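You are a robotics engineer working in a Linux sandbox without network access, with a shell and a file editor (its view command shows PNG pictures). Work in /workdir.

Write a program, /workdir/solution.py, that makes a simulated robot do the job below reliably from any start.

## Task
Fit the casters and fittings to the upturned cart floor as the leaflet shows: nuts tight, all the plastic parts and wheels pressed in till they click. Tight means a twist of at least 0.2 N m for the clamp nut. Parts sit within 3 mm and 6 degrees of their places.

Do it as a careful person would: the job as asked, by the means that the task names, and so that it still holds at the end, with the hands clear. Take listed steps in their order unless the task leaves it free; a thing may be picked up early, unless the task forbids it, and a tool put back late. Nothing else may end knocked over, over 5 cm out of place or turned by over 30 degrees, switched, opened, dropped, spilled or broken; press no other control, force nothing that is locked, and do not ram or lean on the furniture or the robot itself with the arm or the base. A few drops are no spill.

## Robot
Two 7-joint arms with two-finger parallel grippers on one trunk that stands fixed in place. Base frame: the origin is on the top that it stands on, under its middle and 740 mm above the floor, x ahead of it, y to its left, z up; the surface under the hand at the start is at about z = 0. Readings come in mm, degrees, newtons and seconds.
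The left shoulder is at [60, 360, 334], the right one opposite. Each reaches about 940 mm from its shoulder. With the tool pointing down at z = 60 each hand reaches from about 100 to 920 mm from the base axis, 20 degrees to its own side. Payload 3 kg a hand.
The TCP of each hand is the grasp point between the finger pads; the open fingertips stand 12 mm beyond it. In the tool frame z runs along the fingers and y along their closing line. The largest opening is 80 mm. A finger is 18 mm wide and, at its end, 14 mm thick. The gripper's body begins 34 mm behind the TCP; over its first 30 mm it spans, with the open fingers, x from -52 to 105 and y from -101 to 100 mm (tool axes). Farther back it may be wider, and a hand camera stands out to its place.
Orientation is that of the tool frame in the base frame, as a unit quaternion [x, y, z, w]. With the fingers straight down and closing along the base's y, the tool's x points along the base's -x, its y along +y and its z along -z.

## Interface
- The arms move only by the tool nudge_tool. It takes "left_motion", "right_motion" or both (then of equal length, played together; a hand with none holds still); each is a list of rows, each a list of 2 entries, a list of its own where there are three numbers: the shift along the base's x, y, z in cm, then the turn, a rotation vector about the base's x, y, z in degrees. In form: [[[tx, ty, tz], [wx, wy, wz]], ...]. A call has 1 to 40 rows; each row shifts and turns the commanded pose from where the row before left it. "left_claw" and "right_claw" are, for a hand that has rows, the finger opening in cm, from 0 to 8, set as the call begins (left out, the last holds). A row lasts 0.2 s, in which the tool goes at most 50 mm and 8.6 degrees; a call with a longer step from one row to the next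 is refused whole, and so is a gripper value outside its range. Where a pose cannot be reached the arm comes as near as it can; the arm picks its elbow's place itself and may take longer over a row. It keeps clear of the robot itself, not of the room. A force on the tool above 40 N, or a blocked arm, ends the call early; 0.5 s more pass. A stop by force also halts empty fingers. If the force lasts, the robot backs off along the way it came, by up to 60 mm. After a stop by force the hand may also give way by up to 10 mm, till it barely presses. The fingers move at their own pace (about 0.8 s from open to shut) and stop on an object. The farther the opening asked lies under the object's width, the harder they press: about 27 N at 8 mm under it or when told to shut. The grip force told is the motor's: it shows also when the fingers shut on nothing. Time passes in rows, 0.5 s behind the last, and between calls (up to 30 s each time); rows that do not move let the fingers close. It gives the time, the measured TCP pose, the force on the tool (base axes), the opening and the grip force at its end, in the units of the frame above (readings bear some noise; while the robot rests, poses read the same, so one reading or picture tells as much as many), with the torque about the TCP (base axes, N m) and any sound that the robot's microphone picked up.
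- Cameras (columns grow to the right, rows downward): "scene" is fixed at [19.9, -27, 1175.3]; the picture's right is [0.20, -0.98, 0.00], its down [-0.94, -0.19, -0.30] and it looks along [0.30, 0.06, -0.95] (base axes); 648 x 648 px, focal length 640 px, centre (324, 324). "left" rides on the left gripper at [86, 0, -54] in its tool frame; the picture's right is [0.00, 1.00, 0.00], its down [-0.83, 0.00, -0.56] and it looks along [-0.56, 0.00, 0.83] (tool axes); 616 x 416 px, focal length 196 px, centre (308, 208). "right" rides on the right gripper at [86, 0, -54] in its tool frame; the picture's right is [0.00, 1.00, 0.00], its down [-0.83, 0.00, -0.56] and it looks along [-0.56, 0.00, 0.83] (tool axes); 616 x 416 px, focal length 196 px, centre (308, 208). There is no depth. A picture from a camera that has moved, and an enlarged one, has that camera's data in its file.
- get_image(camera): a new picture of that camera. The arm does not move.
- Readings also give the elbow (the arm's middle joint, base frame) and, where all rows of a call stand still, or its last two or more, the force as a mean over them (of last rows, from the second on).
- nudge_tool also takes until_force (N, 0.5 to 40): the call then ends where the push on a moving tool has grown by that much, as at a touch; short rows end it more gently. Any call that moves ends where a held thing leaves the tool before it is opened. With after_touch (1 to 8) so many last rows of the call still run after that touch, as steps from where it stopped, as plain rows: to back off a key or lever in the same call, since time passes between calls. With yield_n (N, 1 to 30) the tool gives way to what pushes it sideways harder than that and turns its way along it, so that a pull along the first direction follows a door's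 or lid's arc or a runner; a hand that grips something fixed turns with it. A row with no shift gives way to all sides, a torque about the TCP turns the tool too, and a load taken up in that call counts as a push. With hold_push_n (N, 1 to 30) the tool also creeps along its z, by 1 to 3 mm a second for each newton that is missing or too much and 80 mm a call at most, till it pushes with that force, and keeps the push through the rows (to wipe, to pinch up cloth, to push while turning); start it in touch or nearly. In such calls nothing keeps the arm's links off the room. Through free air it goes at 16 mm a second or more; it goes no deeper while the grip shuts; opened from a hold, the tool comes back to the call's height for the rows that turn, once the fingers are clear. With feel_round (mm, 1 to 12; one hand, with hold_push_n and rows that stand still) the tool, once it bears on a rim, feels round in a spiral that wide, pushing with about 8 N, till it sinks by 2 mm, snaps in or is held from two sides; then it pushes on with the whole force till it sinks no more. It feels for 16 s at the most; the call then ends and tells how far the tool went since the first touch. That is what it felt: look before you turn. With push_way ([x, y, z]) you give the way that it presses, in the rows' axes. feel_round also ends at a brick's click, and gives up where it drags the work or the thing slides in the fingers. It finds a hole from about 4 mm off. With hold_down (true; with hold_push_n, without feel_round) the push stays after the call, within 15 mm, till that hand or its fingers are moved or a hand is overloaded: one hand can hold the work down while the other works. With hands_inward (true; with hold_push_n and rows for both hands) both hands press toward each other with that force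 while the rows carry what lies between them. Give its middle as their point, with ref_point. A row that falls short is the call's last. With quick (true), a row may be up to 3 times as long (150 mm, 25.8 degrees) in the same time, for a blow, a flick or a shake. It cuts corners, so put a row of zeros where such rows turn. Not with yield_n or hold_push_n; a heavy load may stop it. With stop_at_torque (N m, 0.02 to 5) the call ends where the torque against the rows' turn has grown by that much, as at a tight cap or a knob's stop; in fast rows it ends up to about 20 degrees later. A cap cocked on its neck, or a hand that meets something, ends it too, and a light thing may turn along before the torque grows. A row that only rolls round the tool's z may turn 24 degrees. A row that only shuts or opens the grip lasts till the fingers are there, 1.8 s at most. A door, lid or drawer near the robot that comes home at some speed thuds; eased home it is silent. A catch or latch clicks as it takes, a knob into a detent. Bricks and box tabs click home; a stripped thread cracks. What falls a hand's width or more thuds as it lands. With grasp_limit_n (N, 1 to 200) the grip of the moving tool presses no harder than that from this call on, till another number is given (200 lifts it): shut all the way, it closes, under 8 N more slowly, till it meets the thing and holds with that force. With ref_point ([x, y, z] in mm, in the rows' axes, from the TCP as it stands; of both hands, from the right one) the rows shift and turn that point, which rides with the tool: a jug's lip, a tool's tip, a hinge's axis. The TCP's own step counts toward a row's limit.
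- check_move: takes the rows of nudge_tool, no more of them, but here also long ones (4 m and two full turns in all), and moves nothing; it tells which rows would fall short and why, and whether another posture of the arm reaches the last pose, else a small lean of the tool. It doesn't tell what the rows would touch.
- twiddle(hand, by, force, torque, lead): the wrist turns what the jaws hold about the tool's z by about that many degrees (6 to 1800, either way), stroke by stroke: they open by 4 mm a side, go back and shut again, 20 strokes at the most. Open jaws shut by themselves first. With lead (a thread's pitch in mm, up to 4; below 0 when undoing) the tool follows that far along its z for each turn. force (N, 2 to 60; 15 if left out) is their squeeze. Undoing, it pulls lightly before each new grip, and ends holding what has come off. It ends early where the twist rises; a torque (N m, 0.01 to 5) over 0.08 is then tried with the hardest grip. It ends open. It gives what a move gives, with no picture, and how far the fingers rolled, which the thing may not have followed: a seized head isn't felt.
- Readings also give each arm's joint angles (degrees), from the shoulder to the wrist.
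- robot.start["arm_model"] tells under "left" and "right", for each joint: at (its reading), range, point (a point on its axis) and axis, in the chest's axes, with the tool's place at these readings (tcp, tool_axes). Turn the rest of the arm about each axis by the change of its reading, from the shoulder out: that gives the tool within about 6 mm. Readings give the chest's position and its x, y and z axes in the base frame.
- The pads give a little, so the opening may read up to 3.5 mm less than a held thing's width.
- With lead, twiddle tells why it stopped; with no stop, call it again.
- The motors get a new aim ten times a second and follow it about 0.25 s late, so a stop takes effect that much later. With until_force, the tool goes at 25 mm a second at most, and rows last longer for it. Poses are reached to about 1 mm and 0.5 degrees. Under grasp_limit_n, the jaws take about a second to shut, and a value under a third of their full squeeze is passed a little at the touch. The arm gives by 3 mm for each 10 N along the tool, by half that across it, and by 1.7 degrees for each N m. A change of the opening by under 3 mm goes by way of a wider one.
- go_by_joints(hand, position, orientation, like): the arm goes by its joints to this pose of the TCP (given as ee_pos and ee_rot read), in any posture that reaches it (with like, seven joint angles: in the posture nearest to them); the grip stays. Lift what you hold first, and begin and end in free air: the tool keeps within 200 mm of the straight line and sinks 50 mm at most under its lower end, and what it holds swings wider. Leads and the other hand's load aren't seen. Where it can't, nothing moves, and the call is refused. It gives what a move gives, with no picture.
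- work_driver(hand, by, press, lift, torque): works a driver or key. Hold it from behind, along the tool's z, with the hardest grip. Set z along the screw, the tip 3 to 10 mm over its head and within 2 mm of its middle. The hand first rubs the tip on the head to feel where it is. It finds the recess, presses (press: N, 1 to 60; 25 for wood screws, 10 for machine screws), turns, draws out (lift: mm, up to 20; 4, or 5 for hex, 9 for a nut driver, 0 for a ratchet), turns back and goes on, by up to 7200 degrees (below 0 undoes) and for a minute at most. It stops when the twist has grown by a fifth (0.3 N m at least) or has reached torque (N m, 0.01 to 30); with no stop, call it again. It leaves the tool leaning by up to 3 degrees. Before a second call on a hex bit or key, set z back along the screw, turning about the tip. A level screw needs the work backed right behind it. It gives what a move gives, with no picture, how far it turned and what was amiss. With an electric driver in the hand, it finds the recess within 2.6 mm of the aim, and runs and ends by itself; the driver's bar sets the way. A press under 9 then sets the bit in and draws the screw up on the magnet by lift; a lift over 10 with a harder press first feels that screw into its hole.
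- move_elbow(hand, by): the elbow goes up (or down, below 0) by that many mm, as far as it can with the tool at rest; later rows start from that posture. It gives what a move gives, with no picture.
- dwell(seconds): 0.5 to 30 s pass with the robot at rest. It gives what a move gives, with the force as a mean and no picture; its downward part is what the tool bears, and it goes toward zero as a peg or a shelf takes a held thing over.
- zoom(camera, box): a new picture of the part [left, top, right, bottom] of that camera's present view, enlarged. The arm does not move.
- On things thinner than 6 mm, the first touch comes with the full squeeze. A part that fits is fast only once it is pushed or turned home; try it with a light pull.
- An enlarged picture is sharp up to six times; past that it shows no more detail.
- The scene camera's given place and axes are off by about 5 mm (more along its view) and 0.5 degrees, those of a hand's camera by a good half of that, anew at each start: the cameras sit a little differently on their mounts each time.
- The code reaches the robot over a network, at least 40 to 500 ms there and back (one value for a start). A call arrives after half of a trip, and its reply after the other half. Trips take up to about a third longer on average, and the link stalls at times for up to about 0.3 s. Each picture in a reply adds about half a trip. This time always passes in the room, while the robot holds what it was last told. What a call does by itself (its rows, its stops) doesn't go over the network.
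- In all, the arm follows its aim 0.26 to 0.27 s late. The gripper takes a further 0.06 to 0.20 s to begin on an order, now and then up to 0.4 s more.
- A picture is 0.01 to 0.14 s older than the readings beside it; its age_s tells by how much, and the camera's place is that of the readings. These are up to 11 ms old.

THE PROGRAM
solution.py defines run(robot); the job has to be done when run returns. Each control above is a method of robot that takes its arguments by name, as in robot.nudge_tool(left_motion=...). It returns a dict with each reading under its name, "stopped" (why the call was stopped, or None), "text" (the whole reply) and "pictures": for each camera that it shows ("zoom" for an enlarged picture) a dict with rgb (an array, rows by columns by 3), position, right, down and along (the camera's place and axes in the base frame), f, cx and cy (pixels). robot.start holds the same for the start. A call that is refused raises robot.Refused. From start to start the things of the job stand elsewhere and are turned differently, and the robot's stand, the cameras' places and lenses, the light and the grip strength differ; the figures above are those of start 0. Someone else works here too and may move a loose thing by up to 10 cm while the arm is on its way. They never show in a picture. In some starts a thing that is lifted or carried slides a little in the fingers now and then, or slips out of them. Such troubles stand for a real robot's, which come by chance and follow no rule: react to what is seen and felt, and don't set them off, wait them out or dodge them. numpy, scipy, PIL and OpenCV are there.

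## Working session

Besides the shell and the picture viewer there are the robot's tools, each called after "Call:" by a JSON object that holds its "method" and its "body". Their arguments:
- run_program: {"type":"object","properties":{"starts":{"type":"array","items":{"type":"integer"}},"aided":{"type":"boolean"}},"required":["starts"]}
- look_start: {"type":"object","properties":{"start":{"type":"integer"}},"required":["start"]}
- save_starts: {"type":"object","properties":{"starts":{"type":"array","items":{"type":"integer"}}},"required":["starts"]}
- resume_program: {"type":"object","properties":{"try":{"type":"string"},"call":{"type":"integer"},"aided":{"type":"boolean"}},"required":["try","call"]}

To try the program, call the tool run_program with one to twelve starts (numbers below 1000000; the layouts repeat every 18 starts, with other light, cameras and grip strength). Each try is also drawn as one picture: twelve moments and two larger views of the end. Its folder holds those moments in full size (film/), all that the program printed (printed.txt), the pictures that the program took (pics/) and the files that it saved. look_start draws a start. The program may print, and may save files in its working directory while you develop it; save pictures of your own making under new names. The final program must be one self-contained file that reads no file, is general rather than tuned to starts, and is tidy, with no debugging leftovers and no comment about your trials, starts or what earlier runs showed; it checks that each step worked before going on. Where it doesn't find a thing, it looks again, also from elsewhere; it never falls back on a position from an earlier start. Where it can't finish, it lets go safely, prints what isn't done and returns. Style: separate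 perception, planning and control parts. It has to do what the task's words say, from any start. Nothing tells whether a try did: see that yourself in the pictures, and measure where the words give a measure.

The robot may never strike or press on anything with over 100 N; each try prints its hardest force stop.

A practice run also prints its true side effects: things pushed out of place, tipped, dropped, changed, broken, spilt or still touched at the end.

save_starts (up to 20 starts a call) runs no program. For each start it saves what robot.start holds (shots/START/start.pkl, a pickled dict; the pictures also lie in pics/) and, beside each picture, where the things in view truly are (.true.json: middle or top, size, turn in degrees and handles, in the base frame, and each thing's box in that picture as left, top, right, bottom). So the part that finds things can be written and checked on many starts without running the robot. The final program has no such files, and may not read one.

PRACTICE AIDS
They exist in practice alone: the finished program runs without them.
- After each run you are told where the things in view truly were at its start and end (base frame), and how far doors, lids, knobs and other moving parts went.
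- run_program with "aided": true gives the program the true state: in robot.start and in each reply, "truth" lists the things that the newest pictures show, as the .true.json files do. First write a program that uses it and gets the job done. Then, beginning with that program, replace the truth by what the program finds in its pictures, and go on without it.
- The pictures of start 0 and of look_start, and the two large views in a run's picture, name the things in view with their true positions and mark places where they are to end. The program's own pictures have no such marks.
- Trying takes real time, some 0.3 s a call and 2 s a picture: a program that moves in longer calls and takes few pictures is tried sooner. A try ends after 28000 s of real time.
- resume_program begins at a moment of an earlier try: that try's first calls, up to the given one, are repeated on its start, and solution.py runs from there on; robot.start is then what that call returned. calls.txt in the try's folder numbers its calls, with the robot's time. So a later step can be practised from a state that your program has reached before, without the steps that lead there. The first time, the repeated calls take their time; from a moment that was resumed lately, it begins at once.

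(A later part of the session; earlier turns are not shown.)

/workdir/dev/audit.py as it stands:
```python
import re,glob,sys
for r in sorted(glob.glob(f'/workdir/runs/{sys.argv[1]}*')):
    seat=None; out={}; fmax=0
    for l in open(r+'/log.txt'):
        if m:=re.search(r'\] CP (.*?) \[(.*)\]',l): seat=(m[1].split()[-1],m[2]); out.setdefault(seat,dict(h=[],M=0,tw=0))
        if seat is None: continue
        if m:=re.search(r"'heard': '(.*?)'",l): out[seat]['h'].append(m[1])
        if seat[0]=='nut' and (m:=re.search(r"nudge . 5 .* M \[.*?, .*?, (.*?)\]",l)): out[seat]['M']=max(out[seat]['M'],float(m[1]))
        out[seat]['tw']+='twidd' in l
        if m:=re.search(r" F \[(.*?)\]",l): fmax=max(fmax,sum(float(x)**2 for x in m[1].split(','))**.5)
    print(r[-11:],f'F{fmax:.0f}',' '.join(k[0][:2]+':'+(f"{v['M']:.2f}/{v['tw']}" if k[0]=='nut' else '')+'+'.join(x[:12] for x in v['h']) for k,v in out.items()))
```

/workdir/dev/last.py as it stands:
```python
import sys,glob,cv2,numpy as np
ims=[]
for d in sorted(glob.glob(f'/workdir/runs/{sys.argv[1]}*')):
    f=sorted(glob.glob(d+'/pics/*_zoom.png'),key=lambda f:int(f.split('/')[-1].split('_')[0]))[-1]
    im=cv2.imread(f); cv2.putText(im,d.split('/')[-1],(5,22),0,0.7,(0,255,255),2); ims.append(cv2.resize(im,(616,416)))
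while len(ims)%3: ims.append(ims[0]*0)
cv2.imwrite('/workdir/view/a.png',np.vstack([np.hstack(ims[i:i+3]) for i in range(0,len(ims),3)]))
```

Call:
{"method": "run_program", "body": {"starts": [46,47,49,50,51,52]}}

```text
start 46: the program ran to its end; ended at 2897 s after 1157 calls; force stops 0; side effects: none; picture: runs/048_start46/film.png
truly, at the start (base frame, mm): axle rail middle [415.0, 411.0, 7.0], turned -90.0 degrees; axle rail middle [519.0, 472.0, 7.0], turned -97.0 degrees; caster fork middle [267.0, 90.0, 20.0], turned 37.0 degrees; caster fork middle [285.0, 358.0, 20.0], turned -121.0 degrees; caster fork middle [310.0, 462.0, 20.0], turned 3.0 degrees; caster fork middle [307.0, 572.0, 20.0], turned -92.0 degrees; canister ring middle [436.0, -107.0, 14.0], turned -169.0 degrees; door catch middle [185.0, 5.0, 13.0], turned 170.0 degrees; door catch middle [669.0, -226.0, 13.0], turned 71.0 degrees; pivot bush middle [466.0, -336.0, 12.0], turned 147.0 degrees; pivot bush middle [561.0, -51.0, 12.0], turned -11.0 degrees; clamp nut middle [597.0, -177.0, 11.0], turned -68.0 degrees; clamp nut middle [333.0, -317.0, 11.0], turned 37.0 degrees; clamp nut middle [115.0, -226.0, 11.0], turned -36.0 degrees; clamp nut middle [350.0, -216.0, 11.0], turned -10.0 degrees; small wheel middle [192.0, -166.0, 25.0], turned -138.0 degrees
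truly, at the end (base frame, mm): axle rail middle [351.0, 97.0, 24.0], turned 90.0 degrees; axle rail middle [502.0, 95.0, 24.0], turned 90.0 degrees; caster fork middle [501.0, 181.0, 39.0], turned 0.0 degrees; caster fork middle [351.0, 181.0, 39.0], turned 0.0 degrees; caster fork middle [352.0, 10.0, 39.0], turned -180.0 degrees; caster fork middle [503.0, 11.0, 39.0], turned -180.0 degrees; canister ring middle [427.0, 96.0, 23.0], turned 171.0 degrees; door catch middle [309.0, 132.0, 20.0], turned 90.0 degrees; door catch middle [309.0, 60.0, 20.0], turned 90.0 degrees; pivot bush middle [309.0, 216.0, 19.0], turned -165.0 degrees; pivot bush middle [309.0, -24.0, 19.0], turned -176.0 degrees; clamp nut middle [502.0, 151.0, 33.0], turned -83.0 degrees; clamp nut middle [352.0, 151.0, 33.0], turned -52.0 degrees; clamp nut middle [352.0, 41.0, 33.0], turned -131.0 degrees; clamp nut middle [502.0, 41.0, 33.0], turned -78.0 degrees; small wheel middle [352.0, -14.0, 51.0], turned 0.0 degrees
Trying again: the left hand didn't get there: stopped in row 2 (left hand): the held thing left the tool.
Trying again: the left hand didn't get there: stopped in row 1 (left hand): the held thing left the tool.
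Trying again: the fingers didn't get hold of the caster fork.
Trying again: the fingers didn't get hold of the caster fork.
Trying again: the fingers didn't get hold of the caster fork.
Trying again: it is unclear how the caster fork sits in the fingers.
All parts are fitted.
fitted 19 calls 1157 sim 2897 real 3208 cpu 324 rss 401

start 47: the program ran to its end; ended at 2189 s after 792 calls; force stops 0; side effects: none; picture: runs/048_start47/film.png
truly, at the start (base frame, mm): axle rail middle [340.0, 411.0, 7.0], turned 4.0 degrees; axle rail middle [444.0, 183.0, 7.0], turned -101.0 degrees; caster fork middle [183.0, 82.0, 20.0], turned -174.0 degrees; caster fork middle [319.0, 114.0, 20.0], turned -109.0 degrees; caster fork middle [314.0, 289.0, 20.0], turned -153.0 degrees; canister ring middle [404.0, -307.0, 14.0], turned 148.0 degrees; door catch middle [279.0, -269.0, 13.0], turned -146.0 degrees; door catch middle [577.0, -526.0, 13.0], turned -58.0 degrees; pivot bush middle [202.0, -371.0, 12.0], turned -179.0 degrees; pivot bush middle [286.0, -595.0, 12.0], turned -59.0 degrees; clamp nut middle [346.0, -463.0, 11.0], turned 30.0 degrees; clamp nut middle [215.0, -565.0, 11.0], turned -150.0 degrees; clamp nut middle [404.0, -588.0, 11.0], turned 77.0 degrees; clamp nut middle [702.0, -399.0, 11.0], turned -75.0 degrees; small wheel middle [209.0, -86.0, 25.0], turned 60.0 degrees; small wheel middle [169.0, -156.0, 25.0], turned 0.0 degrees
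truly, at the end (base frame, mm): axle rail middle [352.0, -105.0, 24.0], turned 90.0 degrees; axle rail middle [502.0, -104.0, 24.0], turned -90.0 degrees; caster fork middle [351.0, -190.0, 39.0], turned 180.0 degrees; caster fork middle [502.0, -191.0, 39.0], turned -180.0 degrees; caster fork middle [502.0, -18.0, 39.0], turned 0.0 degrees; caster fork middle [353.0, -18.0, 39.0], turned 0.0 degrees; canister ring middle [427.0, -104.0, 23.0], turned 100.0 degrees; door catch middle [309.0, -140.0, 20.0], turned -90.0 degrees; door catch middle [309.0, -68.0, 20.0], turned 90.0 degrees; pivot bush middle [309.0, -224.0, 19.0], turned -178.0 degrees; pivot bush middle [309.0, 16.0, 19.0], turned 44.0 degrees; clamp nut middle [502.0, -159.0, 33.0], turned 58.0 degrees; clamp nut middle [352.0, -159.0, 33.0], turned -100.0 degrees; clamp nut middle [502.0, -49.0, 33.0], turned -134.0 degrees; clamp nut middle [352.0, -49.0, 33.0], turned 8.0 degrees; small wheel middle [502.0, -215.0, 51.0], turned 0.0 degrees
All parts are fitted.
fitted 19 calls 792 sim 2189 real 2251 cpu 137 rss 386

start 49: the program ran to its end; ended at 2201 s after 877 calls; force stops 0; side effects: none; picture: runs/048_start49/film.png
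truly, at the start (base frame, mm): axle rail middle [399.0, 396.0, 7.0], turned -92.0 degrees; axle rail middle [497.0, 412.0, 7.0], turned -104.0 degrees; caster fork middle [363.0, 595.0, 20.0], turned -116.0 degrees; caster fork middle [162.0, 149.0, 20.0], turned 100.0 degrees; caster fork middle [240.0, 329.0, 20.0], turned 59.0 degrees; caster fork middle [244.0, 486.0, 20.0], turned -154.0 degrees; canister ring middle [449.0, -105.0, 14.0], turned -103.0 degrees; door catch middle [616.0, -185.0, 13.0], turned 35.0 degrees; door catch middle [429.0, -420.0, 13.0], turned 71.0 degrees; pivot bush middle [348.0, -56.0, 12.0], turned 38.0 degrees; pivot bush middle [344.0, -242.0, 12.0], turned -62.0 degrees; clamp nut middle [583.0, -308.0, 11.0], turned 59.0 degrees; clamp nut middle [341.0, -193.0, 11.0], turned 11.0 degrees; clamp nut middle [206.0, -151.0, 11.0], turned 10.0 degrees; clamp nut middle [221.0, -369.0, 11.0], turned 123.0 degrees; small wheel middle [262.0, -61.0, 25.0], turned 176.0 degrees
truly, at the end (base frame, mm): axle rail middle [352.0, 95.0, 24.0], turned 90.0 degrees; axle rail middle [503.0, 97.0, 24.0], turned 90.0 degrees; caster fork middle [503.0, 181.0, 39.0], turned 0.0 degrees; caster fork middle [503.0, 9.0, 39.0], turned -180.0 degrees; caster fork middle [351.0, 183.0, 39.0], turned 0.0 degrees; caster fork middle [353.0, 10.0, 39.0], turned -180.0 degrees; canister ring middle [427.0, 96.0, 23.0], turned -119.0 degrees; door catch middle [309.0, 60.0, 20.0], turned 90.0 degrees; door catch middle [309.0, 132.0, 20.0], turned 90.0 degrees; pivot bush middle [309.0, 216.0, 19.0], turned 100.0 degrees; pivot bush middle [309.0, -24.0, 19.0], turned 104.0 degrees; clamp nut middle [502.0, 151.0, 33.0], turned 53.0 degrees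; clamp nut middle [502.0, 41.0, 33.0], turned 120.0 degrees; clamp nut middle [352.0, 151.0, 33.0], turned -97.0 degrees; clamp nut middle [352.0, 41.0, 33.0], turned 129.0 degrees; small wheel middle [503.0, -15.0, 51.0], turned 180.0 degrees
Trying again: the pivot bush doesn't show where it was.
All parts are fitted.
fitted 19 calls 877 sim 2200 real 2642 cpu 230 rss 378

start 50: the program ran to its end; ended at 1977 s after 811 calls; force stops 0; side effects: none; picture: runs/048_start50/film.png
truly, at the start (base frame, mm): axle rail middle [380.0, 375.0, 7.0], turned -99.0 degrees; axle rail middle [504.0, 362.0, 7.0], turned -89.0 degrees; caster fork middle [457.0, 79.0, 20.0], turned 21.0 degrees; caster fork middle [125.0, 170.0, 20.0], turned -166.0 degrees; caster fork middle [256.0, 313.0, 20.0], turned -109.0 degrees; canister ring middle [481.0, -107.0, 14.0], turned 105.0 degrees; door catch middle [375.0, -89.0, 13.0], turned 32.0 degrees; door catch middle [284.0, -216.0, 8.0], turned -90.0 degrees; pivot bush middle [333.0, -230.0, 12.0], turned -131.0 degrees; clamp nut middle [569.0, -258.0, 11.0], turned -132.0 degrees; clamp nut middle [169.0, -204.0, 11.0], turned 78.0 degrees; clamp nut middle [222.0, 8.0, 11.0], turned -61.0 degrees; clamp nut middle [681.0, -174.0, 11.0], turned -6.0 degrees; small wheel middle [378.0, -165.0, 25.0], turned -89.0 degrees; small wheel middle [217.0, 166.0, 25.0], turned -124.0 degrees; small wheel middle [633.0, -254.0, 25.0], turned 63.0 degrees
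truly, at the end (base frame, mm): axle rail middle [352.0, 97.0, 24.0], turned -90.0 degrees; axle rail middle [502.0, 96.0, 24.0], turned -90.0 degrees; caster fork middle [502.0, 181.0, 39.0], turned 0.0 degrees; caster fork middle [352.0, 182.0, 39.0], turned 0.0 degrees; caster fork middle [502.0, 11.0, 39.0], turned -180.0 degrees; caster fork middle [351.0, 11.0, 39.0], turned -180.0 degrees; canister ring middle [427.0, 96.0, 23.0], turned 166.0 degrees; door catch middle [309.0, 132.0, 20.0], turned 90.0 degrees; door catch middle [309.0, 60.0, 20.0], turned 90.0 degrees; pivot bush middle [309.0, 216.0, 19.0], turned 69.0 degrees; pivot bush middle [309.0, -24.0, 19.0], turned 152.0 degrees; clamp nut middle [502.0, 151.0, 33.0], turned -80.0 degrees; clamp nut middle [352.0, 41.0, 33.0], turned 29.0 degrees; clamp nut middle [502.0, 41.0, 33.0], turned -81.0 degrees; clamp nut middle [352.0, 151.0, 33.0], turned -37.0 degrees; small wheel middle [502.0, -13.0, 51.0], turned 0.0 degrees
All parts are fitted.
fitted 19 calls 811 sim 1977 real 2238 cpu 172 rss 383

start 51: the program ran to its end; ended at 2396 s after 1003 calls; force stops 0; side effects: none; picture: runs/048_start51/film.png
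truly, at the start (base frame, mm): axle rail middle [355.0, 185.0, 7.0], turned -91.0 degrees; axle rail middle [504.0, 274.0, 7.0], turned -126.0 degrees; caster fork middle [164.0, -139.0, 20.0], turned -152.0 degrees; caster fork middle [267.0, 152.0, 20.0], turned 137.0 degrees; caster fork middle [196.0, 254.0, 20.0], turned 70.0 degrees; caster fork middle [245.0, 382.0, 20.0], turned 15.0 degrees; canister ring middle [473.0, -357.0, 14.0], turned 171.0 degrees; door catch middle [277.0, -480.0, 8.0], turned -82.0 degrees; door catch middle [434.0, -266.0, 13.0], turned -149.0 degrees; pivot bush middle [489.0, -255.0, 12.0], turned 176.0 degrees; pivot bush middle [360.0, -610.0, 12.0], turned 137.0 degrees; clamp nut middle [403.0, -126.0, 11.0], turned -159.0 degrees; clamp nut middle [216.0, -320.0, 11.0], turned 149.0 degrees; clamp nut middle [363.0, -470.0, 11.0], turned 176.0 degrees; clamp nut middle [543.0, -523.0, 11.0], turned 150.0 degrees; small wheel middle [580.0, -426.0, 25.0], turned -120.0 degrees
truly, at the end (base frame, mm): axle rail middle [353.0, -104.0, 24.0], turned -90.0 degrees; axle rail middle [502.0, -104.0, 24.0], turned 90.0 degrees; caster fork middle [502.0, -191.0, 39.0], turned 180.0 degrees; caster fork middle [503.0, -19.0, 39.0], turned 0.0 degrees; caster fork middle [352.0, -19.0, 39.0], turned 0.0 degrees; caster fork middle [352.0, -190.0, 39.0], turned -180.0 degrees; canister ring middle [427.0, -104.0, 23.0], turned 138.0 degrees; door catch middle [309.0, -140.0, 20.0], turned -90.0 degrees; door catch middle [309.0, -68.0, 20.0], turned -90.0 degrees; pivot bush middle [309.0, 16.0, 19.0], turned -65.0 degrees; pivot bush middle [309.0, -224.0, 19.0], turned -88.0 degrees; clamp nut middle [502.0, -159.0, 33.0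], turned -144.0 degrees; clamp nut middle [352.0, -159.0, 33.0], turned 172.0 degrees; clamp nut middle [352.0, -49.0, 33.0], turned -135.0 degrees; clamp nut middle [502.0, -49.0, 33.0], turned -88.0 degrees; small wheel middle [503.0, 5.0, 51.0], turned 0.0 degrees
Trying again: the ring is not home in its seat.
Trying again: the axle rail doesn't show where it was.
All parts are fitted.
fitted 19 calls 1003 sim 2396 real 2696 cpu 207 rss 392

start 52: the program ran to its end; ended at 2200 s after 970 calls; force stops 0; side effects: none; picture: runs/048_start52/film.png
truly, at the start (base frame, mm): axle rail middle [373.0, 397.0, 7.0], turned 88.0 degrees; axle rail middle [540.0, 365.0, 7.0], turned 90.0 degrees; caster fork middle [303.0, 190.0, 20.0], turned 16.0 degrees; caster fork middle [179.0, 147.0, 20.0], turned -175.0 degrees; caster fork middle [260.0, 318.0, 20.0], turned 78.0 degrees; canister ring middle [455.0, -218.0, 14.0], turned 85.0 degrees; door catch middle [336.0, -369.0, 13.0], turned 14.0 degrees; door catch middle [263.0, -168.0, 13.0], turned -10.0 degrees; pivot bush middle [599.0, -398.0, 12.0], turned -93.0 degrees; pivot bush middle [548.0, -257.0, 12.0], turned -20.0 degrees; clamp nut middle [353.0, -192.0, 11.0], turned -125.0 degrees; clamp nut middle [247.0, 32.0, 11.0], turned -162.0 degrees; clamp nut middle [568.0, -514.0, 11.0], turned -20.0 degrees; clamp nut middle [633.0, -311.0, 11.0], turned -132.0 degrees; small wheel middle [379.0, -460.0, 25.0], turned 145.0 degrees; small wheel middle [141.0, -192.0, 25.0], turned 161.0 degrees
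truly, at the end (base frame, mm): axle rail middle [352.0, -4.0, 24.0], turned -90.0 degrees; axle rail middle [502.0, -5.0, 24.0], turned 90.0 degrees; caster fork middle [502.0, 81.0, 39.0], turned 0.0 degrees; caster fork middle [502.0, -90.0, 39.0], turned -180.0 degrees; caster fork middle [352.0, 81.0, 39.0], turned 0.0 degrees; caster fork middle [351.0, -89.0, 39.0], turned -180.0 degrees; canister ring middle [427.0, -4.0, 23.0], turned 95.0 degrees; door catch middle [309.0, -40.0, 20.0], turned 90.0 degrees; door catch middle [309.0, 32.0, 20.0], turned -89.0 degrees; pivot bush middle [309.0, -124.0, 19.0], turned -50.0 degrees; pivot bush middle [309.0, 116.0, 19.0], turned -5.0 degrees; clamp nut middle [352.0, -59.0, 33.0], turned -136.0 degrees; clamp nut middle [352.0, 51.0, 33.0], turned 167.0 degrees; clamp nut middle [502.0, -59.0, 33.0], turned -29.0 degrees; clamp nut middle [502.0, 51.0, 33.0], turned -111.0 degrees; small wheel middle [502.0, 105.0, 51.0], turned 180.0 degrees
Trying again: the right hand didn't get there: stopped in row 17 (right hand): the held thing left the tool.
Trying again: the left hand didn't get there: stopped in row 11 (left hand): the held thing left the tool.
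Trying again: the right hand didn't get there: stopped in row 3 (right hand): the held thing left the tool.
All parts are fitted.
fitted 19 calls 970 sim 2200 real 2666 cpu 223 rss 388
```

```bash
cd /workdir && ls && wc -l src/*.py && ./S 048_start46 | head -120
```

```text
K
L
S
build.py
dev
final_1045.py
lst.py
mont.py
pics
runs
shots
solution.py
src
src_bak_0330
src_bak_0500
src_bak_0545
src_bak_0705
src_bak_0830
src_bak_1030
src_bak_1045
start0
tile.py
view
   197 src/00_geometry.py
   252 src/10_models.py
   554 src/20_vision.py
   493 src/30_planning.py
   162 src/40_control.py
   568 src/50_job.py
  2226 total
[49 t89] > survey .
[49 t89] = find_parts rail 2 [[0.70,rail@[518 471 6]L0],[0.68,rail@[414 410 6]L0]]
[49 t89] = find_parts ring 1 [[0.80,ring@[ 435 -107 14. ]L0],[0.09,ring@[306 544 14. ]L0]]
[49 t89] = find_parts fork 4 [[0.68,fork@[308 461 19]L0],[0.66,fork@[306 571 19]L0],[0.55,fork@[283 357 19]L0],[0.53,fork@[266 89. 19.9
[49 t89] = find_parts wheel 4 [[0.66,wheel@[ 348 -398 24]L0],[0.65,wheel@[ 192 -167. 24]L0],[0.63,wheel@[ 279 -250 24]L0],[0.61,wheel@[ 330 -145 24]L0],[0.15,wheel@[ 26
[49 t89] = find_parts nut 4 [[0.74,nut@[ 332 -317 10]L0],[0.70,nut@[ 349 -216 10]L0],[0.69,nut@[ 596 -178. 10]L0],[0.57,nut@[ 114 -226 10]
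[49 t89] = find_parts catch 2 [[0.63,catch@[ 669 -227 12]L0],[0.55,catch@[184 3 12]L0]]
[49 t89] = find_parts bush 2 [[0.82,bush@[ 465 -337 11]L0],[0.66,bush@[560 -51 11]L3],[0.10,bush@[ 76 689. 8]L1]]
[174 t325] > press bush
[183 t338] > set_aside bush@[560 -51 11]L3,<right c33 w18 p3.5,6 o0
[218 t423] = find_parts bush 1 [[0.63,bush@[ 488 -407 9. ]L2],[0.18,bush@[ 129 -236. 8]L1]]
[218 t423] > set_aside bush@[ 488 -407 9. ]L2,<right c25 w18 p6.0,6 o0
[253 t500] = find_parts bush 1 [[0.83,bush@[ 485 -408 11]L0]]
[282 t549] > press bush
[325 t626] > press rail
[490 t939] l 2 [ 0. 0. 55] (306.6,490.8,115 y92 p39.8) F [0.2, -0.4, 0] M [0.01, -0.03, -0.01] w 0 stopped in row 2 (left hand): the held thing left the tool; the commanded pose is
[490 t939] ! fit TROUBLE the left hand didnt get there: stopped in row 2 (left hand): the held thing left the tool
[490 t939] PRINT Trying again: the left hand didnt get there: stopped in row 2 (left hand): the held thing left the tool.
[501 t960] = find_parts fork 1 [[0.50,fork@[324 489 19]L0],[0.33,fork@[ 412 -350 18. ]L1]]
[522 t1000] l 24 [ 23.33 -525 -2 ] (329.0,513.7,117 y82 p20.0) F [-0.2, 0.1, 0] M [0.03, 0.03, 0.02] w 0 stopped in row 1 (left hand): the held thing left the tool; the commanded
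[522 t1000] ! fit TROUBLE the left hand didnt get there: stopped in row 1 (left hand): the held thing left the tool
[522 t1000] PRINT Trying again: the left hand didnt get there: stopped in row 1 (left hand): the held thing left the tool.
[533 t1022] = find_parts fork 1 [[0.33,fork@[261 457 18. ]L2],[0.14,fork@[ 33 675 18. ]L1]]
[539 t1041] > set_aside fork@[261 457 18. ]L2,<left c54 w31 p6.0,6 o0
[576 t1131] = find_parts fork 1 [[0.16,fork@[494 403 18. ]L2]]
[580 t1144] > set_aside fork@[506 407 18. ]L2,<left c46 w31 p6.0,6 o0
[602 t1177] ! set_aside TROUBLE the fingers didnt get hold of the fork
[611 t1193] = find_parts fork 1 [[0.48,fork@[507 406 18. ]L2],[0.15,fork@[485 427 18. ]L2]]
[615 t1203] > set_aside fork@[508 406 18. ]L2,<left c76 w31 p6.0,6 o0
[631 t1230] ! set_aside TROUBLE the fingers didnt get hold of the fork
[640 t1247] = find_parts fork 1 [[0.49,fork@[522 418 18. ]L2],[0.27,fork@[476 406 18. ]L1]]
[644 t1258] > set_aside fork@[523 419. 18. ]L2,<left c54 w31 p6.0,6 o0
[682 t1349] = find_parts fork 1 [[0.48,fork@[324. 567 18. ]L2],[0.17,fork@[349 593 18. ]L2]]
[686 t1360] > set_aside fork@[324 567 18. ]L2,<left c58 w31 p6.0,6 o0
[701 t1388] ! set_aside TROUBLE the fingers didnt get hold of the fork
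[711 t1413] = find_parts fork 1 [[0.46,fork@[322 566 18. ]L2],[0.23,fork@[322 614 18. ]L1]]
[715 t1426] > set_aside fork@[322 567 18. ]L2,<left c90 w31 p6.0,6 o0
[741 t1476] ! set_aside TROUBLE it is unclear how the fork sits in the fingers
[756 t1502] = find_parts fork 1 [[0.49,fork@[324. 568 19]L0],[0.49,fork@[ 409 -216 27]L4]]
```

```bash
cd /workdir && export OMP_NUM_THREADS=1 OPENBLAS_NUM_THREADS=1 && python dev/last.py 048; python dev/audit.py 048 | tail -40
```

```text
048_start46 F11 ri:snap ca:snap ca:snap bu:snap bu:snap ra: ra: fo: fo: fo: fo: nu:0.37/4 nu:0.30/4 nu:0.34/4 nu:0.36/4 wh:snap wh:snap wh:snap wh:snap
048_start47 F5 ri:snap ca:snap ca:snap bu:snap bu:snap ra: ra: fo: fo: fo: fo: nu:0.31/4 nu:0.32/4 nu:0.34/4 nu:0.45/4 wh:snap wh:snap wh:snap wh:snap
048_start49 F18 ri:snap ca:snap ca:snap bu:snap bu:snap ra: ra: fo: fo: fo: fo: nu:0.39/4 nu:0.39/4 nu:0.36/4 nu:0.40/4 wh:snap wh:snap wh:snap wh:snap
048_start50 F10 ri:snap ca:snap ca:snap bu:snap bu:snap ra: ra: fo: fo: fo: fo: nu:0.28/5 nu:0.31/4 nu:0.32/4 nu:0.32/4 wh:snap wh:snap wh:snap wh:snap
048_start51 F21 ri:snap ca:snap ca:snap bu:snap bu:snap ra: ra: fo: fo: fo: fo: nu:0.37/4 nu:0.30/4 nu:0.32/3 nu:0.48/4 wh:snap wh:snap wh:snap wh:snap
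048_start52 F8 ri:snap ca:snap ca:snap bu:snap bu:snap ra: ra: fo: fo: fo: fo: nu:0.36/4 nu:0.34/4 nu:0.44/4 nu:0.50/4 wh:snap wh:snap wh:snap wh:snap
```

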